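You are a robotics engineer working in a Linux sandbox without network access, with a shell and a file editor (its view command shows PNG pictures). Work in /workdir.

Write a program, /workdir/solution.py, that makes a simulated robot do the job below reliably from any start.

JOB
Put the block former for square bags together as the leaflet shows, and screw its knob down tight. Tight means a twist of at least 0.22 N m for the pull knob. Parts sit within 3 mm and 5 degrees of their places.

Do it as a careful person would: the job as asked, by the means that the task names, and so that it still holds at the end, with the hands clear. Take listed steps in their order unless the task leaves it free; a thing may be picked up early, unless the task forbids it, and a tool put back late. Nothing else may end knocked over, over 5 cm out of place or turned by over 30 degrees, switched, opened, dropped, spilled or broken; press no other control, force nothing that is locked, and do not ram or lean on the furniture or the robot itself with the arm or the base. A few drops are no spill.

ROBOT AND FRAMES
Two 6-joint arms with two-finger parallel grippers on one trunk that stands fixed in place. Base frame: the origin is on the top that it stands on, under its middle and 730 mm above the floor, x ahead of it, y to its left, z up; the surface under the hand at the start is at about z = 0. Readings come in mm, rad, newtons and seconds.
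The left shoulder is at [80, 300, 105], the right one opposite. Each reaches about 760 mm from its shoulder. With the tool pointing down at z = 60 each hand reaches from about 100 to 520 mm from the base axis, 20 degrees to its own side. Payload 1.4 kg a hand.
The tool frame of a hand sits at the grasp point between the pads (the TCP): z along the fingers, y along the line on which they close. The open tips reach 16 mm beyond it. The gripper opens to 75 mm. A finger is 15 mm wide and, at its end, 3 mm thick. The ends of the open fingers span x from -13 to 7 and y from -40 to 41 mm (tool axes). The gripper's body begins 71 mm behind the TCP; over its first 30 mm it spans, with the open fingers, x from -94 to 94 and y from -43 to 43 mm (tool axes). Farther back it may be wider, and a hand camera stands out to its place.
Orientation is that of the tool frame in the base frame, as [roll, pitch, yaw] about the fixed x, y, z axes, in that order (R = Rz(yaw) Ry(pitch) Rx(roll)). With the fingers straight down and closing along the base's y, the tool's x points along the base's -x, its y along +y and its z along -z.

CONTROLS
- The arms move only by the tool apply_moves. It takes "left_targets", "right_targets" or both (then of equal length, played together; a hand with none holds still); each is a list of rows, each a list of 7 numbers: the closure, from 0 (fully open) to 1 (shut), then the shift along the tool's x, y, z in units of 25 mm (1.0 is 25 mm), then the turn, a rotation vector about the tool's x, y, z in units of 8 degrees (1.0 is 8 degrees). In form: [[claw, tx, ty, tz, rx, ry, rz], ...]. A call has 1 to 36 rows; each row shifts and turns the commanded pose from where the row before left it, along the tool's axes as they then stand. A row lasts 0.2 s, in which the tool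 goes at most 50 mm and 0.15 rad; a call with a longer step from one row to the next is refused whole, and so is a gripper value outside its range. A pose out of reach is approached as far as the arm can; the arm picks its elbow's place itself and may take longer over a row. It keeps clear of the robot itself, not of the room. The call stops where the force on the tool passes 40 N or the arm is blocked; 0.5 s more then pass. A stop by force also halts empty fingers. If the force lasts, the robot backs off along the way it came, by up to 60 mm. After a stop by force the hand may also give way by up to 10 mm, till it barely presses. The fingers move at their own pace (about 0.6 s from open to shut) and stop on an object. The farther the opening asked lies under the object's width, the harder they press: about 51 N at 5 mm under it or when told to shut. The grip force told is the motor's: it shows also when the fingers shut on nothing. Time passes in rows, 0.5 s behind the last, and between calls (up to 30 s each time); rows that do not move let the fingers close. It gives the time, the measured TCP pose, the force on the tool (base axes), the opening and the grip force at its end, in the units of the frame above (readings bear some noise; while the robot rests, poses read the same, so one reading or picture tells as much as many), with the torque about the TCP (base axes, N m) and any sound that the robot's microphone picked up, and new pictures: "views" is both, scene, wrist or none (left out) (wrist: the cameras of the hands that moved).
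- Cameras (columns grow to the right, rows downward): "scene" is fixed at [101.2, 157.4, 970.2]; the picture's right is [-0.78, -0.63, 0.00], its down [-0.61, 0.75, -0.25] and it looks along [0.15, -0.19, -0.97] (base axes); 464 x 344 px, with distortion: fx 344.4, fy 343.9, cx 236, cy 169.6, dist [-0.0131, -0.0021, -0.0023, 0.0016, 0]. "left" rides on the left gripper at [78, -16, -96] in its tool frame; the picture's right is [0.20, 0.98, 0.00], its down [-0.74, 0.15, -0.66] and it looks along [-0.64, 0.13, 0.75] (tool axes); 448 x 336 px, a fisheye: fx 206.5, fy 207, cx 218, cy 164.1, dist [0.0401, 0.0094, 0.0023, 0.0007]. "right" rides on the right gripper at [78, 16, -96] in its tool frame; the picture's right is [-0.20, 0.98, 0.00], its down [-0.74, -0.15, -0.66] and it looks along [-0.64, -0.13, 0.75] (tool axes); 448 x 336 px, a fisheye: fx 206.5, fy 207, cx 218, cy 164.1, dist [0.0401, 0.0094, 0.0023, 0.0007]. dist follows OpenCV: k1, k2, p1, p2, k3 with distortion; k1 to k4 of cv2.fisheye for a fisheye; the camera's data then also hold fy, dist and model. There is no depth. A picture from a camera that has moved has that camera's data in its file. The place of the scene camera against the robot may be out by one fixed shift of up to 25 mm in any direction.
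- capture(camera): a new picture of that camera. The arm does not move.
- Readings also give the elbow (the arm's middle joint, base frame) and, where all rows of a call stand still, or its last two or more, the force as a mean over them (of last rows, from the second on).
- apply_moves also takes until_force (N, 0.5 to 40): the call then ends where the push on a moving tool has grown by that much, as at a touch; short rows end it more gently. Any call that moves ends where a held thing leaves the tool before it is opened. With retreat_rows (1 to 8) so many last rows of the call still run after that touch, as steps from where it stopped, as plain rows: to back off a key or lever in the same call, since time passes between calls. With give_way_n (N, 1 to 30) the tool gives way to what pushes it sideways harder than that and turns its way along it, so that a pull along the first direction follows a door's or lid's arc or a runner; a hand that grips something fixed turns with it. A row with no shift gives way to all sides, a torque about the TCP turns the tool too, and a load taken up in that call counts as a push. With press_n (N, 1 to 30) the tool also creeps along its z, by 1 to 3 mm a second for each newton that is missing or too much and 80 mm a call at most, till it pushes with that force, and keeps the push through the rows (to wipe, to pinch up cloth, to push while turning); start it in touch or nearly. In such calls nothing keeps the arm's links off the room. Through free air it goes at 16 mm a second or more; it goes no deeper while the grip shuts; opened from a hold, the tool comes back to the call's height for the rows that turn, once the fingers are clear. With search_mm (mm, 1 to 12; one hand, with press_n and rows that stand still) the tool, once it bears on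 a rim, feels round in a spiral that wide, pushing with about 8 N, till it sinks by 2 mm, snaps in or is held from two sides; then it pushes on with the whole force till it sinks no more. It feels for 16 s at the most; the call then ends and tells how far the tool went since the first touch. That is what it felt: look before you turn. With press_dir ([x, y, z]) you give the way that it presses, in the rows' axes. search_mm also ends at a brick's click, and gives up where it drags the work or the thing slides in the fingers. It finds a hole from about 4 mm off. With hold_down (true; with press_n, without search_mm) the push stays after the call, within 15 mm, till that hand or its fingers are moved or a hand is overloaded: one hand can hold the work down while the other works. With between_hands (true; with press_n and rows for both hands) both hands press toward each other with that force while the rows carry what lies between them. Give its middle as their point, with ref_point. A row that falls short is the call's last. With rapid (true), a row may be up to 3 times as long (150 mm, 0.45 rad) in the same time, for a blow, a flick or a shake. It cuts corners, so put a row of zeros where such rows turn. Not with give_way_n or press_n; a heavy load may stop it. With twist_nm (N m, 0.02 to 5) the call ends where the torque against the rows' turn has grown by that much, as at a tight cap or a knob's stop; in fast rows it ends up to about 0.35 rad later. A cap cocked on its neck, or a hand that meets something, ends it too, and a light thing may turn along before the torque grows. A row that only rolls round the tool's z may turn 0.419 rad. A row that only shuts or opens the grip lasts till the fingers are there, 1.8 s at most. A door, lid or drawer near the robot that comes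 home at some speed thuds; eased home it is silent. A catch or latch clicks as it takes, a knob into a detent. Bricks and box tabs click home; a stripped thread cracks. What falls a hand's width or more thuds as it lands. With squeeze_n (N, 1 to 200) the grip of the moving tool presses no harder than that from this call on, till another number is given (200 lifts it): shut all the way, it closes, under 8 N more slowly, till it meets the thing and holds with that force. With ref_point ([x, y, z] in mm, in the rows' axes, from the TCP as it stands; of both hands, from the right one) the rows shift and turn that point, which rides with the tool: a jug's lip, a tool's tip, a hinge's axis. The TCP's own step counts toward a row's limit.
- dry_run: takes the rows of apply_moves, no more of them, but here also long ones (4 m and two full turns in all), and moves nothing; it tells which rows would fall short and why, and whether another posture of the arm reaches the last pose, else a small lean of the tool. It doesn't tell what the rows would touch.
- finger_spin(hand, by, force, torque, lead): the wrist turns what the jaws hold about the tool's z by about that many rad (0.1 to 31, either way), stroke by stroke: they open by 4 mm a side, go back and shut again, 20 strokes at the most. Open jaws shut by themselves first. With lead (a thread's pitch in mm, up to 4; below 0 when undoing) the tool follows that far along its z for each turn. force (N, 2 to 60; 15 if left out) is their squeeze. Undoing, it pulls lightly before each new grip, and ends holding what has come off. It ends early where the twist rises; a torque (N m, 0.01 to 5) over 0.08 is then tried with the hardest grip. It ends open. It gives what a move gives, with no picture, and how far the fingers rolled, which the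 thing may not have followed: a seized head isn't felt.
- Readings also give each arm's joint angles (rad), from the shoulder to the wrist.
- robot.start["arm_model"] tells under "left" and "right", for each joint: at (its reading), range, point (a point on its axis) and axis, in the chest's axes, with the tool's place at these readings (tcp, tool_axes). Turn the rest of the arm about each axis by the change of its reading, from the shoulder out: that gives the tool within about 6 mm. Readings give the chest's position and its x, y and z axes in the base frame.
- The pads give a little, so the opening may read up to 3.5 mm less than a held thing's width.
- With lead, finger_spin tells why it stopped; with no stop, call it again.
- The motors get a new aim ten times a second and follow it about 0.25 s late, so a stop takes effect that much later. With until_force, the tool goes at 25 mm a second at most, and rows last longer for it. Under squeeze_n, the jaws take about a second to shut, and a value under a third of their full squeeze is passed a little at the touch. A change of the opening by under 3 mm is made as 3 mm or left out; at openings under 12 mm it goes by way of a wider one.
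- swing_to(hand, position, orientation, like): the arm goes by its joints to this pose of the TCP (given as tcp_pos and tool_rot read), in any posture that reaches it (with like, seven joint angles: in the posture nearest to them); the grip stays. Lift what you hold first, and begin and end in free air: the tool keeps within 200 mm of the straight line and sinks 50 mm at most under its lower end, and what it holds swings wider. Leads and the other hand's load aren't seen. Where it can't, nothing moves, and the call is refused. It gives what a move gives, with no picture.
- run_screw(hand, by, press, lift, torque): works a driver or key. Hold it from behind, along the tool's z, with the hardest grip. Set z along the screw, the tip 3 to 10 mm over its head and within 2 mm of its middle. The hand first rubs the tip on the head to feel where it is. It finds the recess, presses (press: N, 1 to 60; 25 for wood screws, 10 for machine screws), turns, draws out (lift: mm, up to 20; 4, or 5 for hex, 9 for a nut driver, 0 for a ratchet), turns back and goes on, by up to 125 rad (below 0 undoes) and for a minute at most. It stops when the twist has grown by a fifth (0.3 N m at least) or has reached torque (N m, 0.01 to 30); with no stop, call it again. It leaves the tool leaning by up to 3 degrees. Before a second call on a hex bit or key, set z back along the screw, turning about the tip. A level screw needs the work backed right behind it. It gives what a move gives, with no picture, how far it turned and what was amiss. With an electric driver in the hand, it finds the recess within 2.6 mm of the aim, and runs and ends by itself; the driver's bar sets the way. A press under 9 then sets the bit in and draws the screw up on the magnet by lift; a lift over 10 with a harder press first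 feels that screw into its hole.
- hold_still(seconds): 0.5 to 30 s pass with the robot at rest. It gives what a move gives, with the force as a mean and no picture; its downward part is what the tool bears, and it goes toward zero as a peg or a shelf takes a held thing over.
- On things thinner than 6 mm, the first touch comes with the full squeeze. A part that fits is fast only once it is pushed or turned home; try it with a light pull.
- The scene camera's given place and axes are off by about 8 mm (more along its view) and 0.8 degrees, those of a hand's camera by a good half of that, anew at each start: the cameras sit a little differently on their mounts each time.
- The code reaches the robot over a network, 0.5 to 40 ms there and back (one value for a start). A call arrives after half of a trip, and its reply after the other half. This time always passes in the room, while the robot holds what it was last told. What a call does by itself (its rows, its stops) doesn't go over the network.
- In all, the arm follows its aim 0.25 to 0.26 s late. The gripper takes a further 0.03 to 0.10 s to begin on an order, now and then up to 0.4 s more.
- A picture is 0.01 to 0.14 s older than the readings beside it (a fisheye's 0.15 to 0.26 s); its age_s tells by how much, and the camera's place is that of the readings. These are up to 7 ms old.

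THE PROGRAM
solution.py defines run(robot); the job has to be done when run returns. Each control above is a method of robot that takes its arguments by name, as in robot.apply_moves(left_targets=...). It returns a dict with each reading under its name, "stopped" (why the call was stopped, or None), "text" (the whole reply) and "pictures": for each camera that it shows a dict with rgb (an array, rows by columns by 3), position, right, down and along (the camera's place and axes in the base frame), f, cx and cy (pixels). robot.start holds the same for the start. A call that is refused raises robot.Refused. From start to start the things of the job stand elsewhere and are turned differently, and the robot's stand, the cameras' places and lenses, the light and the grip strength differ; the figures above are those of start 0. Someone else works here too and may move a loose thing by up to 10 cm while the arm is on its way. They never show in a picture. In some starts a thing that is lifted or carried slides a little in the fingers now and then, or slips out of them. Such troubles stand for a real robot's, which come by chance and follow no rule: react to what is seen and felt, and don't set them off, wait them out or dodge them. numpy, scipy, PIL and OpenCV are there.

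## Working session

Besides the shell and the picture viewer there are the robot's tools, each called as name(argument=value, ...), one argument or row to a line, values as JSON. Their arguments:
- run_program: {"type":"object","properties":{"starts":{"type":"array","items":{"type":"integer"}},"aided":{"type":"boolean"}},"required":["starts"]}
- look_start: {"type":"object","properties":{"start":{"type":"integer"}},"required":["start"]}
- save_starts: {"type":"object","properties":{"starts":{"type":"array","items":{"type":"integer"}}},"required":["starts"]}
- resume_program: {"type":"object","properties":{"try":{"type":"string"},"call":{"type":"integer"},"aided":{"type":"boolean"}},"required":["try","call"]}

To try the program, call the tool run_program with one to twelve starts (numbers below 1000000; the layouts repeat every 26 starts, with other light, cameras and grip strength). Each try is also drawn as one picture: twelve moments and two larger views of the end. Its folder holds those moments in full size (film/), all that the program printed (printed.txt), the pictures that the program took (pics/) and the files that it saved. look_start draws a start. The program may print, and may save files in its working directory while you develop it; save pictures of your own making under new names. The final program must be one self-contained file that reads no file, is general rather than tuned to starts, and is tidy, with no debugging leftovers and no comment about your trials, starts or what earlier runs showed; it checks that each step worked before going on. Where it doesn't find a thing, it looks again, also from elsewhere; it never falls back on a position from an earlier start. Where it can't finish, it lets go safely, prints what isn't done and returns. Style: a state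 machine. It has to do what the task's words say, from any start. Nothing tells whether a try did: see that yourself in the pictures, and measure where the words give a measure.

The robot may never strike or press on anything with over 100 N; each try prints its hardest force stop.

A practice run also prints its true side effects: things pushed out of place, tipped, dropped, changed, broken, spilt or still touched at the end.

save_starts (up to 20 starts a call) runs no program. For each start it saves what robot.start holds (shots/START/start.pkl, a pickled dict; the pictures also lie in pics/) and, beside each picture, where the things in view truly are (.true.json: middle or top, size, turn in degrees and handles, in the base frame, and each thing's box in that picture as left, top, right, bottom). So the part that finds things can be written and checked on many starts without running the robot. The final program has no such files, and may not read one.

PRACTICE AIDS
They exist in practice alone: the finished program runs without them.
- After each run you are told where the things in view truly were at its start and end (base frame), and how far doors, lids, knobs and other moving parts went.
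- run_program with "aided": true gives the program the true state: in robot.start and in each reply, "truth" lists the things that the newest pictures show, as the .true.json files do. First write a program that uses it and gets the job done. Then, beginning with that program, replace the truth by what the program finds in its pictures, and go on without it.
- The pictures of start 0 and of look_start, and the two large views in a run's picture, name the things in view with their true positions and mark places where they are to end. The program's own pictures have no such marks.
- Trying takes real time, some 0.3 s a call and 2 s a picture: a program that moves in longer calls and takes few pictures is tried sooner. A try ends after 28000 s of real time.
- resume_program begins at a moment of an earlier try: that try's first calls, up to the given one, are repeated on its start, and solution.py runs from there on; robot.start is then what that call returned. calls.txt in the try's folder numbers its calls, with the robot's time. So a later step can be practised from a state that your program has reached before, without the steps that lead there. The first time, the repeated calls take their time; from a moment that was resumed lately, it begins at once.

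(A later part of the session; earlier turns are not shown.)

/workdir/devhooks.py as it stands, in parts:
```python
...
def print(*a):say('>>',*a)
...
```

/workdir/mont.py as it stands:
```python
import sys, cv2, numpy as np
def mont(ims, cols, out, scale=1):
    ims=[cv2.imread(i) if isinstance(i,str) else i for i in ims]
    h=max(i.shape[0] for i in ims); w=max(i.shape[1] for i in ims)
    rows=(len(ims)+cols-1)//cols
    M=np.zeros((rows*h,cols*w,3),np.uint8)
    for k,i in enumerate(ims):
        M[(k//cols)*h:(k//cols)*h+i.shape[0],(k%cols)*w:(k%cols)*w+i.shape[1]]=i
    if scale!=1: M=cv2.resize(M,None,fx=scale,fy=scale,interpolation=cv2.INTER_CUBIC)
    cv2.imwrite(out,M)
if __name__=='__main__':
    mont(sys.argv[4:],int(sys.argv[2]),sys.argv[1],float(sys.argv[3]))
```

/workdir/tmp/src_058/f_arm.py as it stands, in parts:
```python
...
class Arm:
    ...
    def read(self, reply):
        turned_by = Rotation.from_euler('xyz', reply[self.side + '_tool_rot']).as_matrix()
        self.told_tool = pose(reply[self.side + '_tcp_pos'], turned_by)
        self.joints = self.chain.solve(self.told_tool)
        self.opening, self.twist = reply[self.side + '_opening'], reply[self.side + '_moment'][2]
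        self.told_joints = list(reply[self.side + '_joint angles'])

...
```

```bash
cd /workdir && cat src/i_planner.py
```

```text
# ----------------------------------------------------------------------------
# Choosing grasps, the place to build, and places to set a part down in between
# ----------------------------------------------------------------------------
Grasp = collections.namedtuple('Grasp', 'tool width opening cost for_seat')
Move = collections.namedtuple('Move', 'part arm grasp seat spot')
Shove = collections.namedtuple('Shove', 'part arm grasp travel')
RELAY_COST, BUILDING_GAP, RESCUE_GAP, ELBOW_ROOM = 10.0, 42.0, 120.0, 220.0
LIFT, NEAR, HOVER = 15.0, 38.0, 75.0
SHOVE_HEIGHT, SHOVE_RUN_UP = 9.0, 14.0


def low_tips(lean, cant):
    """The height of the grasp point at which the open fingers' tips just clear the table."""
    return 2.0 + FINGER_TIP * np.cos(lean * DEG) + 5.8 * abs(np.sin(lean * DEG)) + 33 * abs(np.sin(cant * DEG))


# A way to hold a part, in its own frame: where, the fingers' heading, lean and cant (degrees), the
# width between the pads, how awkward it is, and whether the part can be put into its seat so
Hold = collections.namedtuple('Hold', 'spot heading lean cant width cost for_seat', defaults=[False])


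def steep_holds(spot, heading, width, leans):
    """Holds from the side, with the camera over or under the fingers; they also reach a part that lies."""
    return [Hold(spot, heading + 180 * (side < 0), side * lean, 0, width, 3 + lean / 15)
            for lean in leans for side in (1, -1)]


def block_holds(kind):
    shape, holds = SHAPES[kind], []
    faces = {'core': [(0, 0, -14, 35)], 'filler': [(0, -2, -11, 45), (180, 2, 4, 45)],
             'gusset': [(0, 2.5, -8, 29), (180, 5, 8, 45)]}
    for heading, x, shallow, steepest in faces[kind]:
        holds += [Hold((x, 0, 87), heading, lean, 0, 2 * HALF_WIDTH, abs(lean - 27) / 15, 24 <= lean <= steepest)
                  for lean in (-15, 0, 12, 24, 29, 35, 45)]
        holds += steep_holds((shallow, 0, 87), heading, 2 * HALF_WIDTH, (55, 64, 72))
        holds += steep_holds((shallow, 0, 50), heading, 2 * HALF_WIDTH, (70, 90))
        y = (-21 if kind == 'gusset' else 0) * np.sign(90 - heading)
        holds += steep_holds((0, y, 84), 90 - heading, shape.high[0] - shape.low[0], (35, 45, 55, 64, 72))
        holds += steep_holds((0, y, 50), 90 - heading, shape.high[0] - shape.low[0], (70, 90))
    return holds


def sole_holds():
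    """By the stud; a fallen sole also by the upper edge of its plate, to lay it down more handily."""
    holds = [Hold((0, 0, 80), heading, lean, 0, 12.0, abs(lean - 20) / 20, True)
             for heading in (0, 90) for lean in (-15, 0, 12, 25, 37, 50)]
    holds += [Hold((-30 * side, -17, 3), 90 - side * (90 + lean), 0, -side * cant, PLATE_HEIGHT, cant / 5 - 8)
              for side, lean, cant in itertools.product((1, -1), (0, 15, 30), (90, 100))]
    return holds + steep_holds((0, -8, 75), 90, 12.0, (62, 70, 100))


def holds_for(kind):
    if kind == 'sole':
        return sole_holds()
    if kind == 'cover':
        return [Hold((x, 0, low_tips(lean, cant)), 0, lean, cant, 2 * HALF_WIDTH,
                     abs(lean - 18) / 12 + abs(x) / 20 + abs(cant), lean > 5 and x == cant == 0)
                for lean, x, cant in itertools.product((-15, 0, 10, 16, 22, 29, 36), (0, -40, 40), (0, -6, 6))]
    if kind == 'knob':
        holds = [Hold((0, 0, 25), 15, lean, 0, 37.0, abs(lean - 18) / 12, 10 < lean < 35)
                 for lean in (-20, 0, 14, 22, 30, 38)]
        return (holds + steep_holds((-4.8, -1.3, 27), 15, 37.0, (35, 48, 75, 90))
                + steep_holds((-5.8, -1.55, 16.5), 15, 37.0, (122, 135, 148)))
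    return block_holds(kind)


@functools.lru_cache(maxsize=None)
def grasps_for(kind):
    """Each hold with wide and with narrow jaws; those that the part's symmetry repeats are left out."""
    return [Grasp(aimed(hold.spot, hold.heading * DEG, hold.lean * DEG) @ turn(x=hold.cant * DEG), hold.width,
                  min(hold.width + spare, FULL_OPENING), hold.cost + extra, hold.for_seat)
            for hold in holds_for(kind) for spare, extra in ((26, 0), (13, 3))]


def grasp_costs(room, kind, frames, grasps, rise=LIFT):
    """How awkward it is to hold a part (inf: it cannot be done): by pose, turn of symmetry and grasp."""
    arm = room.arm
    frames = np.reshape(frames, (-1, 1, 4, 4)) @ alike(kind)
    tools = frames[:, :, None] @ np.array([grasp.tool for grasp in grasps])
    openings, usable = np.array([grasp.opening for grasp in grasps]), (tools[..., 2, 2] < -0.2) & (not arm.dazzled)
    slack, gaps, bearings = np.zeros((3, *usable.shape))
    joints = arm.solve(tools[usable])
    slack[usable] = np.minimum(arm.chain.slack(joints), arm.slack(shift(z=rise) @ tools[usable]))
    bearings[usable] = np.nan_to_num(joints[:, 0])
    for opening in set(openings):
        able = (slack > 0.04) & (openings == opening)
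        if able.any():
            visited = [shift(z=rise) @ tools[able]] + [tools[able] @ shift(z=-back) for back in (0, NEAR, HOVER)]
            gap, lowest = room.clearance(np.nan_to_num(arm.solve(np.concatenate(visited))), opening).T
            gaps[able] = (gap * (lowest > 0)).reshape(len(visited), -1).min(0)
    awkward = 25 * np.maximum(0.2 - slack, 0) + 0.5 * np.maximum(12 - gaps, 0) + 25 * np.maximum(bearings - 1.6, 0)
    return np.where(gaps > 2.5, [grasp.cost for grasp in grasps] + awkward, np.inf)


class Planner:
    def __init__(self, scene):
        self.scene, self.arms = scene, scene.rig.arms
        self.site, self.cramped = None, None
        self.shunned, self.tried_spots = collections.defaultdict(float), []

    def shun(self, move, cost):
        """Make a grasp that did not work, and those like it, dearer till the next part is seated."""
        steps = np.array([step_between(move.grasp.tool, grasp.tool) for grasp in grasps_for(move.part.kind)])
        self.shunned[move.part.kind, move.arm] += cost * np.exp(-np.linalg.norm(steps / spread_of(30, 10), axis=1))

    def tries(self, frames):
        """How often a part was to be set down near each of these poses since the last one was seated."""
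        return (cdist(frames[:, :2, 3], np.reshape(self.tried_spots, (-1, 2))) < 60).sum(1)

    def start_afresh(self):
        self.shunned.clear()
        self.tried_spots.clear()
        self.scene.leaflet_margin = LEAFLET_MARGIN

    def rooms(self, without=None, empty=False, built=False):
        """The room of each arm, with or without the loose parts and the finished former."""
        parts = [part for part in self.scene.parts if part is not without and not part.holder and not empty]
        extra = [FORMER.boxes[0] @ inverse(self.site)] if built else []
        return [Room(self.scene, arm, parts, extra, with_other=False) for arm in self.arms]

    def pick_costs(self, part, rooms=None):
        """The cost of taking a part where it stands: by arm and grasp."""
        grasps = grasps_for(part.kind)
        return np.array([grasp_costs(room, part.kind, part.frame, grasps)[0].min(0) + self.shunned[part.kind, room.arm]
                         for room in rooms or self.rooms(part)])

    @staticmethod
    def seat_costs(name, sites, rooms):
        """The cost of bringing a part into its seat: by site, arm and grasp."""
        seat, sites = SEATS[name], np.reshape(sites, (-1, 4, 4))
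        grasps = grasps_for(seat.kind)
        usable = np.array([index for index, grasp in enumerate(grasps) if grasp.for_seat][::2])
        costs = np.full((len(sites), 2, len(grasps)), np.inf)
        for side, room in enumerate(rooms):
            found = grasp_costs(room, seat.kind, sites @ seat.place, [grasps[each] for each in usable], seat.slide + 12)
            costs[:, side, usable] = costs[:, side, usable + 1] = found.min(1)
        return costs

    @staticmethod
    def pairing(picks, seats):
        """The ways to share out parts among seats, and the cost of each way by site."""
        ways = list(itertools.permutations(range(len(picks)), len(seats)))
        totals = [sum(np.minimum((picks[index] + seat).min((1, 2)), seat.min((1, 2)) + RELAY_COST)
                      for index, seat in zip(way, seats)) for way in ways]
        return ways, np.array(totals)

    @staticmethod
    def site_gaps(sites, part):
        """How far a part stays from the former at each site."""
        outline = carry(part.frame, part.shape.points[::6])
        return np.array([footprint_gap(FORMER, site, outline).min() for site in sites])

    def choose_site(self):
        """Where to build: both hands can work there, and few parts have to be set down on the way."""
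        sites = np.array([upright(x, y, yaw * DEG) for x in range(150, 380, 25) for y in range(-100, 101, 25)
                          for yaw in range(45, 136, 15)
                          if all(230 < length((x, y, 0) - arm.chain.base) < 430 for arm in self.scene.rig.seeing)])
        rooms = self.rooms(empty=True)
        outlines = FORMER.skeleton @ sites[:, :3, :3].transpose(0, 2, 1) + sites[:, None, :3, 3]
        gaps = rooms[0].gaps(outlines + 50 * UP, 0).min(1)
        sites, totals = sites[gaps > 45], 0.1 * np.maximum(110 - gaps[gaps > 45], 0)
        for kind in SHAPES:
            parts = self.scene.loose(kind)
            seats = [self.seat_costs(name, sites, rooms) for name in self.scene.free_seats(kind)]
            picks = [self.pick_costs(part, rooms) for part in parts]
            totals += self.pairing(picks, seats[:len(parts)])[1].min(0) if parts else 0
            totals += sum(RELAY_COST * np.maximum(seat.min((1, 2)) - 1.5, 0) for seat in seats)
            for part in parts if kind != 'sole' else ():
                gaps = self.site_gaps(sites, part)
                totals += RELAY_COST * (gaps < BUILDING_GAP + 6) + 0.05 * np.maximum(80 - gaps, 0)
                totals += np.maximum(RESCUE_GAP - gaps, 0) * (not is_standing(kind, part.frame))
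        if not np.isfinite(totals).any():
            raise Trouble('there is no room to build the former')
        self.site = sites[totals.argmin()]

    def in_the_way(self):
        """Loose parts that stand too near the site, or that the finished former would shut in."""
        rooms = self.rooms(empty=True, built=True)
        gaps = [(part, self.site_gaps([self.site], part)[0]) for part in self.scene.loose() if part.kind != 'sole']
        return [part for part, gap in gaps
                if gap < BUILDING_GAP or gap < 160 and np.isinf(self.pick_costs(part, rooms).min())]

    def free_spots(self, part, room, way=0, most=1500):
        """A sample of the poses on the bare table, away from the site and from other things; way 0 is standing."""
        poses = resting_poses(part.kind, 30)[way]
        spots = np.array([(x, y, 0.0) for x in range(110, 520, 40) for y in range(-460, 461, 40)])
        size = np.linalg.norm(carry(poses[0], part.shape.skeleton)[:, :2], axis=1).max()
        gaps = room.gaps(spots + 8 * UP, size)
        if part.kind != 'sole':
            gaps = np.minimum(gaps, footprint_gap(FORMER, self.site, spots) - size - BUILDING_GAP + 15)
        if self.cramped is not part and self.cramped in self.scene.loose():
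            gaps = np.minimum(gaps, np.linalg.norm(spots - self.cramped.middle(), axis=1) - ELBOW_ROOM)
        around = spots[:, None] + np.array(at_height(circle(size + 10, 8), 0))
        spots = spots[(gaps > 28) & ~self.scene.clutter_at(around).any(1)]
        frames = np.array([pose(spot) @ each for spot in spots for each in poses]).reshape(-1, 4, 4)
        return np.random.default_rng(0).permutation(frames)[:most]

    def costs_at(self, part, frames, rooms, costs):
        """The best (arm, grasp) choices, and what each costs in all if it also holds the part in each pose."""
        grasps = grasps_for(part.kind)
        choices = [(side, index) for side in (0, 1) for index in np.argsort(costs[side])[:8]
                   if np.isfinite(costs[side, index])]
        return choices, np.array([grasp_costs(rooms[side], part.kind, frames, [grasps[index]]).min((1, 2))
                                  + costs[side, index] for side, index in choices])

    def relay(self, part, picks, onward, way=0):
        """A move to a free spot from which the part can be taken onward, or at least toward the middle."""
        rooms = self.rooms(part, built=part.kind != 'sole')
        frames = self.free_spots(part, rooms[0], way)
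        if not (len(frames) and np.isfinite(picks).any() and np.isfinite(onward).any()):
            return None
        (choices, first), (_, second) = [self.costs_at(part, frames, rooms, costs) for costs in (picks, onward)]
        distances, tries = cdist(frames[:, :2, 3], [part.frame[:2, 3], self.site[:2, 3]]), self.tries(frames)
        halfway = np.where((tries == 0) & (distances[:, 0] > 60), onward.min() + 3 * RELAY_COST, np.inf)
        totals = first + np.minimum(second.min(0), halfway) + distances @ (1 / 300, 1 / 100) + tries * RELAY_COST / 4
        choice, spot = np.unravel_index(totals.argmin(), totals.shape)
        side, index = choices[choice]
        move = Move(part, self.arms[side], grasps_for(part.kind)[index], None, frames[spot])
        return move if np.isfinite(totals.min()) else None

    def stand_up(self, part, picks, seats):
        """A move that stands a part up; a fallen one may first have to be laid down more handily."""
        if is_standing(part.kind, part.frame):
            return self.relay(part, picks, seats)
        rooms, grasps = self.rooms(part, built=part.kind != 'sole'), grasps_for(part.kind)
        way = min((way for way, down in enumerate(UNDERSIDES[part.kind]) if abs(down[2]) < 0.9), default=0,
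                  key=lambda way: (alike(part.kind)[:, :3, :3] @ UNDERSIDES[part.kind][way] @ part.frame[2, :3]).min())
        raising, taking = np.array([
            [grasp_costs(room, part.kind, frames, grasps).min((0, 1), initial=np.inf) for room in rooms]
            for frames in (self.free_spots(part, rooms[0], 0, 250), self.free_spots(part, rooms[0], way, 250))])
        direct = (picks + raising).min() < (taking + raising).min() + 1.5 * RELAY_COST
        return ((not direct and self.relay(part, picks, taking + raising, way))
                or self.relay(part, np.where(np.isfinite(raising), picks, np.inf), seats))

    def put_away(self, part, arm, grasp):
        """A move that sets a held part down on a free spot nearby, standing if that can be done."""
        room = self.rooms(built=part.kind != 'sole')[self.arms.index(arm)]
        grasp = grasp._replace(tool=inverse(part.frame))
        for way in range(len(UNDERSIDES[part.kind])):
            frames = self.free_spots(part, room, way)
            costs = grasp_costs(room, part.kind, frames, [grasp]).min((1, 2)) + RELAY_COST * self.tries(frames)
            if np.isfinite(costs).any():
                travel = cdist(frames[:, :2, 3], [part.middle()[:2], self.site[:2, 3]]).sum(1) / 100
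                return Move(part, arm, grasp, None, frames[(costs + travel).argmin()])
        raise Trouble(f'there is no place to set the {part.kind} down')

    def refit(self, name):
        """A move that takes a seated part and puts it home again."""
        part = self.scene.seated[name]
        rooms = self.rooms(part)
        costs = self.pick_costs(part, rooms) + self.seat_costs(name, self.site, rooms)[0]
        side, index = np.unravel_index(costs.argmin(), costs.shape)
        move = Move(part, self.arms[side], grasps_for(part.kind)[index], name, None)
        return move if np.isfinite(costs.min()) else None

    def move_aside(self, part):
        rooms = self.rooms(empty=True)
        seats = [self.seat_costs(name, self.site, rooms)[0] for name in self.scene.free_seats(part.kind)]
        return self.stand_up(part, self.pick_costs(part), np.min(seats, 0)) if seats else None

    def shove(self, part):
        """A push with the shut fingers that brings a part which cannot be taken out into the open."""
        rooms, outline = self.rooms(part), carry(part.frame, part.shape.skeleton)
        fingers = np.array([aimed((0, 0, 0), heading * DEG, lean * DEG) @ shift(z=-FINGER_TIP)
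                            for heading in range(0, 360, 30) for lean in (0, 20, 40, 55)])
        middle, options = part.middle() * (1, 1, 0), []
        for way, distance in itertools.product(np.array(at_height(circle(1.0, 16), 0)), (45.0, 90.0)):
            gaps = rooms[0].gaps(outline + np.linspace(0, distance, 5)[:, None, None] * way, 0).min(1)
            if gaps[1:].min() < min(gaps[0] - 2, 8):
                continue
            start = middle + (((outline - middle) @ way).min() - SHOVE_RUN_UP) * way + SHOVE_HEIGHT * UP
            tips = [start + HOVER * UP, start, start + (SHOVE_RUN_UP + distance) * way]
            moved = Part(part.kind, pose(distance * way) @ part.frame)
            halfway = 60 - min(gaps[-1], 100) / 4 + length(moved.middle() - self.site[:3, 3]) / 8
            outcome = min(self.pick_costs(moved, rooms).min(), halfway) + distance / 30
            for room, whole_room in zip(rooms, self.rooms()):
                joints = np.nan_to_num([room.arm.solve(pose(tip) @ fingers) for tip in tips])
                stages = zip((whole_room, whole_room, room), joints)
                free = np.min([each.clearance(at, 0.0)[:, 0] for each, at in stages], 0)
                ease = np.minimum(free, 20) * (room.arm.chain.slack(joints).min(0) > 0.06) * (not room.arm.dazzled)
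                if ease.max() > 5:
                    grasp = Grasp(inverse(part.frame) @ pose(start) @ fingers[ease.argmax()], 0.0, 0.0, 0.0, False)
                    options.append((outcome - ease.max() / 4, Shove(part, room.arm, grasp, distance * way)))
        return min(options, key=lambda option: option[0])[1] if options else None

    def next_move(self, kind):
        """The best move toward seating a part of this kind."""
        for part in self.in_the_way():
            move = self.move_aside(part) or not is_standing(part.kind, part.frame) and self.make_room(part)
            if move:
                return move
        parts, names = self.scene.loose(kind), self.scene.free_seats(kind)
        picks = [self.pick_costs(part) for part in parts]
        seats = [self.seat_costs(name, self.site, self.rooms(parts[0] if kind == 'sole' else None)) for name in names]
        ways, totals = self.pairing(picks, seats[:len(parts)])
        pairs = [(picks[index] + seat[0], parts[index], picks[index], seat[0], name)
                 for index, seat, name in zip(ways[totals.argmin()], seats, names)]
        for costs, part, pick, seat, name in sorted(pairs, key=lambda pair: pair[0].min()):
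            if costs.min() < seat.min() + 1.5 * RELAY_COST:
                side, index = np.unravel_index(costs.argmin(), costs.shape)
                return Move(part, self.arms[side], grasps_for(kind)[index], name, None)
            move = self.stand_up(part, pick, seat)
            if move:
                return move
        return self.make_room(parts[0]) or self.make_room(parts[-1])

    def make_room(self, part):
        """A part cannot be taken: go nearer to the leaflet, move a neighbour or the bare sole away, or shove it."""
        self.cramped, self.scene.leaflet_margin = part, LEAFLET_MARGIN / 4
        for other in sorted(self.scene.loose(), key=lambda other: length(other.middle() - part.middle()))[:4]:
            move = length(other.middle() - part.middle()) < ELBOW_ROOM and self.move_aside(other)
            if move:
                return move
        if list(self.scene.seated) == ['sole'] and self.site_gaps([self.site], part)[0] < RESCUE_GAP / 2:
            self.scene.seated.pop('sole').seat = None
            self.choose_site()
            return self.next_move('sole')
        return self.shove(part)
```

```bash
cd /workdir && F=$(ls runs/060_start306/pics/*.png | tail -33 | head -12); echo $F | sed 's#runs/060_start306/pics/##g'; python3 mont.py tmp/m.png 4 1.0 $F
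```

```text
540_left.png 544_left.png 552_left.png 555_left.png 557_left.png 569_left.png 572_left.png 584_left.png 592_left.png 594_left.png 596_left.png 599_right.png
```

View /workdir/tmp/m.png

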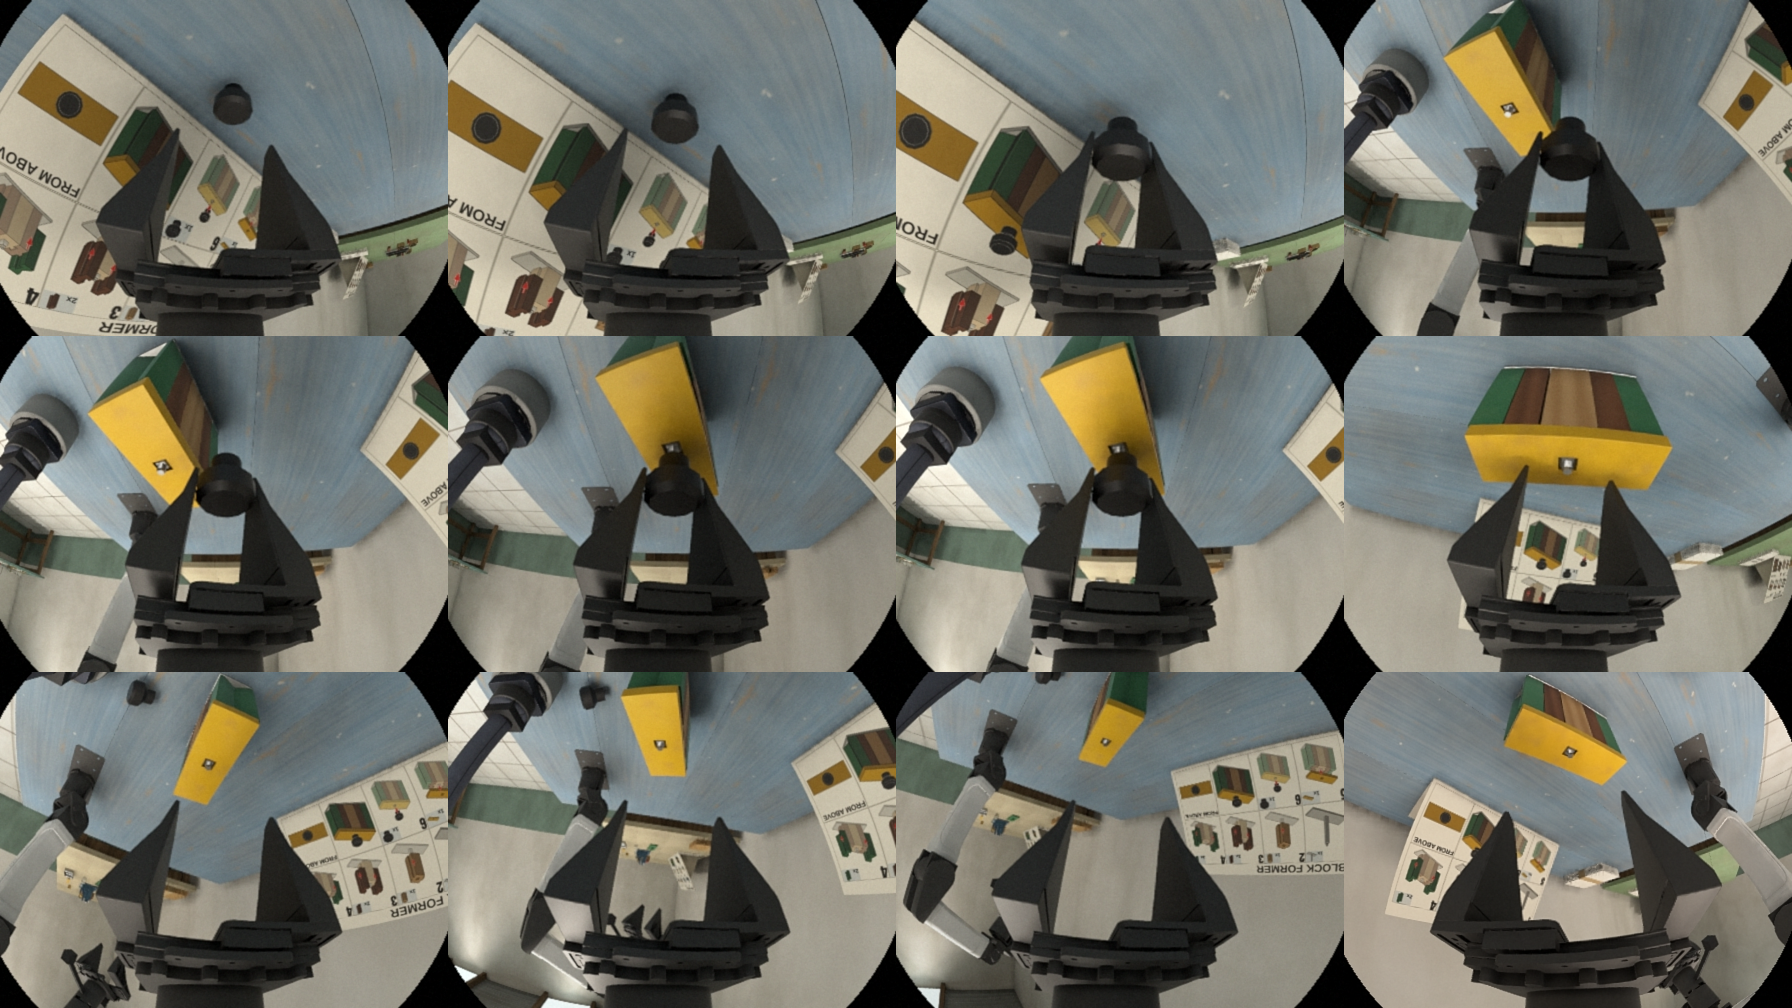

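```bash
cd /workdir && python3 - <<'E'
import glob,re,collections
held=[];free=[]
for f in sorted(glob.glob('runs/0[3-5]*/log.txt')):
    L=open(f).read().split('\n')
    for i,l in enumerate(L):
        if l.endswith('STATE start_thread'):
            seg=[]
            for m in L[i+1:]:
                if 'STATE' in m:nxt=m.split()[-1];break
                seg.append(m)
            c=[m for m in seg if 'creep' in m]
            if len(c)>=2:
                z=float(c[1].split()[-1].split(',')[2]);first=c[0].split()[-1]
                after=[m for m in L[i+1:i+30] if '>>' in m]
                (held if nxt=='wind' else free).append((z,f.split('/')[1],first,after[0][:70] if after and nxt=='wind' else ''))
print(len(held),sorted(round(h[0],1) for h in held))
print(len(free),sorted(round(h[0],1) for h in free))
for h in held:
    if h[3] or h[0]>-4.5:print(h)
E
cat tmp/t_plan.py | head -60; sed -n 1,275p src/b_shapes.py | grep -n -i -A12 "def knob\|UNDERSIDES\b.*=\|def resting_poses" | head -70
```

```text
133 [-7.2, -7.2, -7.2, -7.2, -7.1, -7.0, -7.0, -7.0, -6.9, -6.9, -6.9, -6.9, -6.9, -6.9, -6.9, -6.9, -6.8, -6.8, -6.8, -6.8, -6.8, -6.8, -6.8, -6.8, -6.7, -6.7, -6.7, -6.7, -6.7, -6.7, -6.7, -6.7, -6.7, -6.7, -6.7, -6.7, -6.7, -6.7, -6.7, -6.7, -6.7, -6.7, -6.6, -6.6, -6.6, -6.6, -6.6, -6.6, -6.6, -6.6, -6.6, -6.6, -6.6, -6.6, -6.6, -6.6, -6.6, -6.6, -6.6, -6.6, -6.6, -6.5, -6.5, -6.5, -6.5, -6.5, -6.5, -6.5, -6.5, -6.5, -6.5, -6.5, -6.5, -6.5, -6.5, -6.5, -6.5, -6.5, -6.5, -6.5, -6.5, -6.5, -6.5, -6.5, -6.5, -6.5, -6.4, -6.4, -6.4, -6.4, -6.4, -6.4, -6.4, -6.4, -6.4, -6.4, -6.4, -6.4, -6.4, -6.4, -6.4, -6.3, -6.3, -6.3, -6.3, -6.3, -6.3, -6.3, -6.3, -6.3, -6.3, -6.3, -6.3, -6.3, -6.2, -6.2, -6.2, -6.2, -6.2, -6.2, -6.1, -6.1, -6.1, -6.1, -6.0, -6.0, -5.9, -5.9, -5.9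, -5.9, -5.9, -5.9, -5.5]
18 [-1.9, -1.6, -1.0, -0.2, -0.2, -0.1, -0.1, -0.1, 0.1, 0.7, 0.7, 0.7, 0.8, 0.9, 1.6, 1.6, 1.8, 2.0]
exec(open('/workdir/devload.py').read());exec(open('/workdir/devhooks.py').read())
say=lambda *a:None
P=builtins.print
for call in map(int,sys.argv[2:]):
    job,st=load_job(sys.argv[1],call,st='plan');t=time.time()
    n=st();m=job.move
    P(call,n.__name__,m.part.kind,m.arm.side,m.grasp.tool[:3,3],m.grasp.tool[:3,2],getattr(m,'seat',None),None if getattr(m,'spot',None) is None else (m.spot[:3,3].round(),m.spot[:3,2]),'%.0fs'%(time.time()-t))
165:def knob_shape():
166-    neck, neck_edges = turned([(11, 0), (11, 13)], 16)
167-    head, head_edges = turned([(11, 13), (19, 18), (19, 30.5), (15.3, 35)], 12)
168-    return Shape(neck + head, neck_edges + head_edges, outline_only=True)
169-
170-
171-# ----------------------------------------------------------------------------
172-# The hand, in the tool frame
173-# ----------------------------------------------------------------------------
174-FULL_OPENING, FINGER_TIP = 75.0, 16.4
175-FINGER_FRONT = [(5.8, 2.8, 15.7), (6.2, 5.1, 1.5), (7.1, 7.1, -13.5), (8.3, 14.2, -33.5), (9, 24, -56), (9, 24, -65)]
176-FINGER_BACK = [(-5.8, 0.7, 16.4), (-19.1, 0.7, 1.2), (-29, 0.7, -13.5), (-41, 0.7, -33.5), (-60, 0.7, -56),
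177-               (-88, 0.7, -65)]
--
199:UNDERSIDES = {'sole': [-UP, (0, 0.985, 0.174)], 'core': [-UP, (0, 1, 0), (1, 0, 0), (0.874, 0.486, 0)],
200-              'filler': [-UP, (0, 1, 0), (1, 0, 0), (-1, 0, 0)], 'gusset': [-UP, (0, 1, 0), (1, 0, 0), (-1, 0, 0)],
201-              'cover': [-UP], 'knob': [-UP, UP, (0.966, 0.259, 0), (0.884, 0.237, -0.403)]}
202-
203-
204-@functools.lru_cache(maxsize=None)
205-def alike(kind):
206-    """The turns of a part that leave it as it is; the blocks and the cover are the same either way up."""
207-    turns = [turn(z=yaw) for yaw in np.arange(0, 6.28, SYMMETRY[kind])]
208-    flips = [spun(each, SHAPES[kind].centre, np.pi, np.eye(3)[0]) for each in turns if kind not in ('sole', 'knob')]
209-    return np.array(turns + flips)
210-
211-
--
222:    undersides = np.vstack([alike(kind)[:, :3, :3] @ underside for underside in UNDERSIDES[kind]])
223-    return laid(kind, frame, undersides[(undersides @ frame[2, :3]).argmin()])
224-
225-
226-@functools.lru_cache(maxsize=None)
227:def resting_poses(kind, spacing):
228-    """For each way to rest, standing first: the poses round the origin, so many degrees apart."""
229-    result = []
230-    for underside in UNDERSIDES[kind]:
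231-        frame = laid(kind, pose(-SHAPES[kind].centre), underside)
232-        repeats = np.sum(alike(kind)[:, :3, :3] @ underside @ underside > 0.99)
233-        result.append(np.array([turn(z=yaw * DEG) @ frame for yaw in np.arange(0, 360 / repeats, spacing)]))
234-    return result
235-
236-
237-@functools.lru_cache(maxsize=None)
238-def propped_poses(kind):
239-    """Poses round the origin in which a part may be propped on something; blocks and cover at any slant."""
240:    undersides = UNDERSIDES[kind] if kind in ('sole', 'knob') else [
241-        (x, y, -np.cos(slant)) for slant in np.arange(0, 91, 15) * DEG
242-        for x, y in circle(np.sin(slant), max(1, round(24 * np.sin(slant))))]
243-    frames = [laid(kind, pose(-SHAPES[kind].centre), underside) for underside in undersides]
244-    yaws = range(0, 360, 3 if kind == 'sole' else 15)
245-    return np.array([turn(z=yaw * DEG) @ frame for frame in frames for yaw in yaws])
246-
247-
248-def is_standing(kind, frame):
249-    return (frame @ alike(kind))[:, 2, 2].max() > 0.95
250-
251-
252-def most_like(kind, frame, model):
```

```bash
cd /workdir && sed -n '505,535p' runs/060_start306/calls.txt | tr '\n' ';'; cat > solution.py <<'E'
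import numpy as np
def run(robot):
    s=robot.start
    print(s['t'],s['left_tcp_pos'],s['left_tool_rot'],s['left_opening'],s['left_force'],s['left_joint angles'])
    print(s['text'][-400:])
    for c in ('left','scene'):
        r=robot.capture(camera=c)
        for t in r.get('truth') or []:
            if 'knob' in t['name'] or 'cover' in t['name']:print(c,{k:v for k,v in t.items() if k!='box'})
E
```

```text
505 894.3 s apply_moves;506 896.0 s apply_moves;507 897.5 s apply_moves;508 899.5 s apply_moves;509 901.9 s apply_moves;510 904.0 s apply_moves;511 906.1 s apply_moves;512 908.3 s apply_moves;513 910.6 s apply_moves;514 912.8 s apply_moves;515 914.9 s apply_moves;516 915.7 s apply_moves;517 918.3 s apply_moves;518 920.4 s apply_moves;519 921.2 s apply_moves;520 922.9 s apply_moves;521 924.0 s apply_moves;522 925.4 s apply_moves;523 928.3 s apply_moves;524 929.3 s apply_moves;525 930.4 s apply_moves;526 931.6 s apply_moves;527 932.5 s apply_moves;528 933.6 s apply_moves;529 939.6 s apply_moves;530 940.4 s apply_moves;531 942.9 s apply_moves;532 945.1 s apply_moves;533 946.2 s apply_moves;534 947.1 s apply_moves;535 948.5 s apply_moves;
```

resume_program(
  try="060_start306",
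  call=524,
  aided=true,
)

```text
start 306: the program ran to its end; ended at 929 s after 2 calls; force stops 0; side effects: bf knob is still touched; picture: runs/061_start306/film.png
truly, at the start (base frame, mm): former sole middle [119.0, 73.0, 63.0], turned 102.0 degrees; core block middle [359.0, -10.0, 50.0], turned -132.0 degrees; filler block middle [300.0, 505.0, 50.0], turned 113.0 degrees; gusset block middle [265.0, 322.0, 50.0], turned 134.0 degrees; filler block middle [249.0, -162.0, 50.0], turned -79.0 degrees; gusset block middle [299.0, 124.0, 50.0], turned -101.0 degrees; cover plate middle [62.0, -109.0, 6.0], turned 1.0 degrees; pull knob middle [400.0, 84.0, 18.0], turned -43.0 degrees; leaflet middle [595.0, 115.0, 133.0], turned -94.0 degrees; banded white bag stack middle [610.0, 660.0, 19.0], turned 2.0 degrees
truly, at the end (base frame, mm): former sole middle [212.0, 1.0, 63.0], turned 106.0 degrees; core block middle [213.0, 1.0, 56.0], turned -73.0 degrees; filler block middle [203.0, 35.0, 56.0], turned 107.0 degrees; gusset block middle [198.0, 55.0, 56.0], turned 107.0 degrees; filler block middle [223.0, -34.0, 56.0], turned -72.0 degrees; gusset block middle [230.0, -54.0, 56.0], turned -72.0 degrees; cover plate middle [212.0, 1.0, 112.0], turned -73.0 degrees; pull knob middle [207.0, 0.0, 143.0], turned 173.0 degrees; leaflet middle [595.0, 115.0, 133.0], turned -94.0 degrees
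929.3 [199.7, -4.1, 158.8] [3.071, 0.349, 0.641] 36.9 [0.5, -0.8, 0.6] [1.1, 0.157, 0.0, 1.506, 1.346, 1.241, -1.367]
: [-3.068, 0.836, 2.566]
right_force: [0.5, -0.2, -0.5]
right_moment: [-0.02, -0.05, 0.09]
right_opening: 74.9
right_gripper_force: 0.1
right_joint angles: [-0.55, -0.323, 0.0, 1.239, 1.391, 1.662, 0.017]
right_elbow: [5.9, -266.9, 354.9]
left joints allow a turn about the tool's z of: [0.524, -3.665]
chest position: [0.1, 0.1, 105.0]
chest axes: [[1.0, 0.0, 0.0], [0.0, 1.0, 0.0], [0.0, 0.0, 1.0]]
left {'name': 'cover plate', 'centre': [212.0, 1.0, 112.0], 'size': [139.0, 50.0, 12.0], 'yaw': -73.0, 'tilt': 0, 'foot_top_z': [106.0, 118.0]}
left {'name': 'pull knob', 'centre': [207.0, 0.0, 143.0], 'size': [38.0, 38.0, 35.0], 'yaw': 173.0, 'tilt': 3, 'foot_top_z': [124.0, 161.0]}
scene {'name': 'cover plate', 'centre': [212.0, 1.0, 112.0], 'size': [139.0, 50.0, 12.0], 'yaw': -73.0, 'tilt': 0, 'foot_top_z': [106.0, 118.0]}
scene {'name': 'pull knob', 'centre': [207.0, 0.0, 143.0], 'size': [38.0, 38.0, 35.0], 'yaw': 173.0, 'tilt': 3, 'foot_top_z': [124.0, 161.0]}
```

resume_program(
  try="060_start306",
  call=525,
  aided=true,
)

```text
start 306: the program ran to its end; ended at 931 s after 2 calls; force stops 0; side effects: bf knob is still touched; picture: runs/062_start306/film.png
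truly, at the start (base frame, mm): former sole middle [119.0, 73.0, 63.0], turned 102.0 degrees; core block middle [359.0, -10.0, 50.0], turned -132.0 degrees; filler block middle [300.0, 505.0, 50.0], turned 113.0 degrees; gusset block middle [265.0, 322.0, 50.0], turned 134.0 degrees; filler block middle [249.0, -162.0, 50.0], turned -79.0 degrees; gusset block middle [299.0, 124.0, 50.0], turned -101.0 degrees; cover plate middle [62.0, -109.0, 6.0], turned 1.0 degrees; pull knob middle [400.0, 84.0, 18.0], turned -43.0 degrees; leaflet middle [595.0, 115.0, 133.0], turned -94.0 degrees; banded white bag stack middle [610.0, 660.0, 19.0], turned 2.0 degrees
truly, at the end (base frame, mm): former sole middle [212.0, 1.0, 63.0], turned 106.0 degrees; core block middle [213.0, 1.0, 56.0], turned -73.0 degrees; filler block middle [203.0, 35.0, 56.0], turned 107.0 degrees; gusset block middle [198.0, 55.0, 56.0], turned 107.0 degrees; filler block middle [223.0, -34.0, 56.0], turned -72.0 degrees; gusset block middle [230.0, -54.0, 56.0], turned -72.0 degrees; cover plate middle [212.0, 1.0, 112.0], turned -73.0 degrees; pull knob middle [204.0, 5.0, 145.0], turned 173.0 degrees; leaflet middle [595.0, 115.0, 133.0], turned -94.0 degrees
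930.4 [197.1, 1.0, 161.1] [3.094, 0.346, 0.648] 36.9 [-1.2, 2.0, -3.6] [1.1, 0.157, 0.0, 1.496, 1.379, 1.241, -1.367]
: [-3.068, 0.836, 2.566]
right_force: [0.5, -0.2, -0.5]
right_moment: [-0.02, -0.05, 0.09]
right_opening: 74.9
right_gripper_force: 0.1
right_joint angles: [-0.55, -0.323, 0.0, 1.239, 1.391, 1.662, 0.017]
right_elbow: [5.9, -266.9, 354.9]
left joints allow a turn about the tool's z of: [0.524, -3.665]
chest position: [0.1, 0.1, 105.0]
chest axes: [[1.0, 0.0, 0.0], [0.0, 1.0, 0.0], [0.0, 0.0, 1.0]]
left {'name': 'cover plate', 'centre': [212.0, 1.0, 112.0], 'size': [139.0, 50.0, 12.0], 'yaw': -73.0, 'tilt': 0, 'foot_top_z': [106.0, 118.0]}
left {'name': 'pull knob', 'centre': [204.0, 5.0, 145.0], 'size': [38.0, 38.0, 35.0], 'yaw': 173.0, 'tilt': 2, 'foot_top_z': [127.0, 164.0]}
scene {'name': 'cover plate', 'centre': [212.0, 1.0, 112.0], 'size': [139.0, 50.0, 12.0], 'yaw': -73.0, 'tilt': 0, 'foot_top_z': [106.0, 118.0]}
scene {'name': 'pull knob', 'centre': [204.0, 5.0, 145.0], 'size': [38.0, 38.0, 35.0], 'yaw': 173.0, 'tilt': 2, 'foot_top_z': [127.0, 164.0]}
```

resume_program(
  try="060_start306",
  call=519,
  aided=true,
)

```text
start 306: the program ran to its end; ended at 921 s after 2 calls; force stops 0; side effects: bf knob is still touched; picture: runs/063_start306/film.png
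truly, at the start (base frame, mm): former sole middle [119.0, 73.0, 63.0], turned 102.0 degrees; core block middle [359.0, -10.0, 50.0], turned -132.0 degrees; filler block middle [300.0, 505.0, 50.0], turned 113.0 degrees; gusset block middle [265.0, 322.0, 50.0], turned 134.0 degrees; filler block middle [249.0, -162.0, 50.0], turned -79.0 degrees; gusset block middle [299.0, 124.0, 50.0], turned -101.0 degrees; cover plate middle [62.0, -109.0, 6.0], turned 1.0 degrees; pull knob middle [400.0, 84.0, 18.0], turned -43.0 degrees; leaflet middle [595.0, 115.0, 133.0], turned -94.0 degrees; banded white bag stack middle [610.0, 660.0, 19.0], turned 2.0 degrees
truly, at the end (base frame, mm): former sole middle [212.0, 1.0, 63.0], turned 106.0 degrees; core block middle [213.0, 1.0, 56.0], turned -73.0 degrees; filler block middle [203.0, 35.0, 56.0], turned 107.0 degrees; gusset block middle [198.0, 55.0, 56.0], turned 107.0 degrees; filler block middle [223.0, -34.0, 56.0], turned -72.0 degrees; gusset block middle [230.0, -54.0, 56.0], turned -72.0 degrees; cover plate middle [212.0, 1.0, 112.0], turned -73.0 degrees; pull knob middle [214.0, -1.0, 145.0], turned -144.0 degrees; leaflet middle [595.0, 115.0, 133.0], turned -94.0 degrees
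921.2 [205.2, -7.2, 162.3] [3.117, 0.363, 1.397] 36.9 [2.0, -2.3, 0.6] [1.107, 0.117, 0.0, 1.548, 1.168, 1.377, -0.604]
 [0.9, -0.9, 1.0]
right_mean force: [0.67, -0.56, 0.47]
right_moment: [-0.05, -0.04, 0.06]
right_opening: 74.9
right_gripper_force: 0.0
right_joint angles: [-0.55, -0.323, 0.0, 1.239, 1.391, 1.662, 0.017]
right_elbow: [6.1, -266.9, 355.0]
left joints allow a turn about the tool's z of: [1.396, -2.793]
chest position: [0.1, 0.1, 105.0]
chest axes: [[1.0, 0.0, 0.0], [0.0, 1.0, 0.0], [0.0, 0.0, 1.0]]
left {'name': 'cover plate', 'centre': [212.0, 1.0, 112.0], 'size': [139.0, 50.0, 12.0], 'yaw': -73.0, 'tilt': 0, 'foot_top_z': [106.0, 118.0]}
left {'name': 'pull knob', 'centre': [214.0, -1.0, 145.0], 'size': [38.0, 38.0, 35.0], 'yaw': -144.0, 'tilt': 2, 'foot_top_z': [127.0, 164.0]}
scene {'name': 'cover plate', 'centre': [212.0, 1.0, 112.0], 'size': [139.0, 50.0, 12.0], 'yaw': -73.0, 'tilt': 0, 'foot_top_z': [106.0, 118.0]}
scene {'name': 'pull knob', 'centre': [214.0, -1.0, 145.0], 'size': [38.0, 38.0, 35.0], 'yaw': -144.0, 'tilt': 2, 'foot_top_z': [127.0, 164.0]}
```

```bash
cd /workdir && cp tmp/solution_v5.py solution.py && python3 - <<'E'
import glob,re,numpy as np
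held=[];free=[]
for f in sorted(glob.glob('runs/0[3-5]*/log.txt')):
    L=open(f).read().split('\n')
    for i,l in enumerate(L):
        if l.endswith('STATE start_thread'):
            seg=[]
            for m in L[i+1:]:
                if 'STATE' in m:nxt=m.split()[-1];break
                seg.append(m)
            c=[m for m in seg if 'creep' in m]
            if len(c)>=2:
                d=np.array(c[1].split()[-1].split(','),float)+(0,0,7)
                (held if nxt=='wind' else free).append(d)
for n,a in(('held',held),('free',free)):
    a=np.array(a);print(n,len(a),'norm',np.sort(np.linalg.norm(a,axis=1)).round(1)[[0,1,2,len(a)//2,-5,-4,-3,-2,-1]],'lateral',np.sort(np.linalg.norm(a[:,:2],axis=1)).round(1)[[0,1,2,len(a)//2,-5,-4,-3,-2,-1]])
E
grep -n "" runs/060_start309/printed.txt | sed -n 10,22p | cut -c1-150; ls runs/060_start309/pics | grep png | tail -62 | head -34 | tr '\n' ' '
```

```text
held 133 norm [0.3 0.4 0.4 0.9 2.8 2.8 3.  3.5 5.2] lateral [0.1 0.1 0.1 0.7 2.7 2.8 3.  3.5 5.1]
free 18 norm [5.3 5.8 6.  7.7 7.9 8.6 8.7 8.8 9.1] lateral [0.3 0.3 0.4 1.  1.5 1.5 1.6 1.6 2.1]
10:the right hand takes the knob to its seat
11:grasp: the knob is no longer seen
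12:the left hand takes the knob to its seat
13:start_thread: a pose is out of reach for the left arm
14:set_down: the left arm stopped: stopped in row 11 (left hand): the arm was blocked (hand on something outside); the commanded pose is now the measu
15:release: the knob is not seen where it was put
16:the cover does not sit right
17:the right hand takes the cover to its seat
18:the right hand takes the knob to a free spot
19:the right hand takes the knob to its seat
20:The former is put together, and its knob is tight with 0.46 N m.
416_right.png 423_right.png 426_right.png 433_right.png 437_right.png 441_right.png 445_right.png 451_left.png 454_left.png 458_left.png 467_left.png 469_left.png 471_left.png 485_left.png 495_left.png 506_left.png 517_left.png 528_left.png 537_left.png 545_left.png 552_left.png 558_left.png 565_right.png 568_right.png 572_right.png 580_right.png 583_right.png 585_right.png 591_right.png 596_right.png 604_right.png 608_right.png 611_right.png 615_right.png 
```

```bash
cd /workdir && cd runs/060_start309/pics && python3 /workdir/mont.py /workdir/tmp/m.png 4 1.0 467_left.png 471_left.png 485_left.png 495_left.png 517_left.png 537_left.png 545_left.png 552_left.png 558_left.png 565_right.png 568_right.png 572_right.png; cd /workdir; grep -n "^SEATS\|^STUD_TOP\|STUD_TOP =" -A9 src/b_shapes.py | sed -n 1,40p | cut -c1-160
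```

```text
103:PLATE_HEIGHT, COVER_HEIGHT, STUD_TOP = 6.0, 12.0, 125.0
104-
105-
106-def tongue(face, side):
107-    """The piece and the edges of a dovetail tongue with tapered ends."""
108-    def outline(neck, wide, depth):
109-        return [(face, -neck), (face + side * depth, -wide), (face + side * depth, wide), (face, neck)]
110-    full, end = outline(7.0, 10.6, 8.0), outline(5.1, 8.6, 6.1)
111-    rings = [at_height(end, 0), at_height(full, 6), at_height(full, BLOCK_HEIGHT - 6), at_height(end, BLOCK_HEIGHT)]
112-    edges = [edge for ring in rings for edge in loop(ring, False)]
--
267:SEATS = {
268-    'sole': Seat('sole', np.eye(4), None, 0.0, None),
269-    'core': Seat('core', shift(z=PLATE_HEIGHT), 'sole', STUD_TOP - PLATE_HEIGHT, (0.5, 0.5, 0.2, 2.5)),
270-    'first filler': Seat('filler', upright(35.5, 0, 0, PLATE_HEIGHT), 'core', BLOCK_HEIGHT, DOVETAIL_PLAY),
271-    'second filler': Seat('filler', upright(-35.5, 0, np.pi, PLATE_HEIGHT), 'core', BLOCK_HEIGHT, DOVETAIL_PLAY),
272-    'first gusset': Seat('gusset', upright(57, 0, 0, PLATE_HEIGHT), 'first filler', BLOCK_HEIGHT, DOVETAIL_PLAY),
273-    'second gusset': Seat('gusset', upright(-57, 0, np.pi, PLATE_HEIGHT), 'second filler', BLOCK_HEIGHT, DOVETAIL_PLAY),
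274-    'cover': Seat('cover', shift(z=PLATE_HEIGHT + BLOCK_HEIGHT), 'core', 19.0, (0.7, 0.7, 0.2, 2.5)),
275-    'knob': Seat('knob', shift(z=PLATE_HEIGHT + BLOCK_HEIGHT + COVER_HEIGHT), 'cover', 7.0, (0.7, 0.7, 3.0, 10.0))}
```

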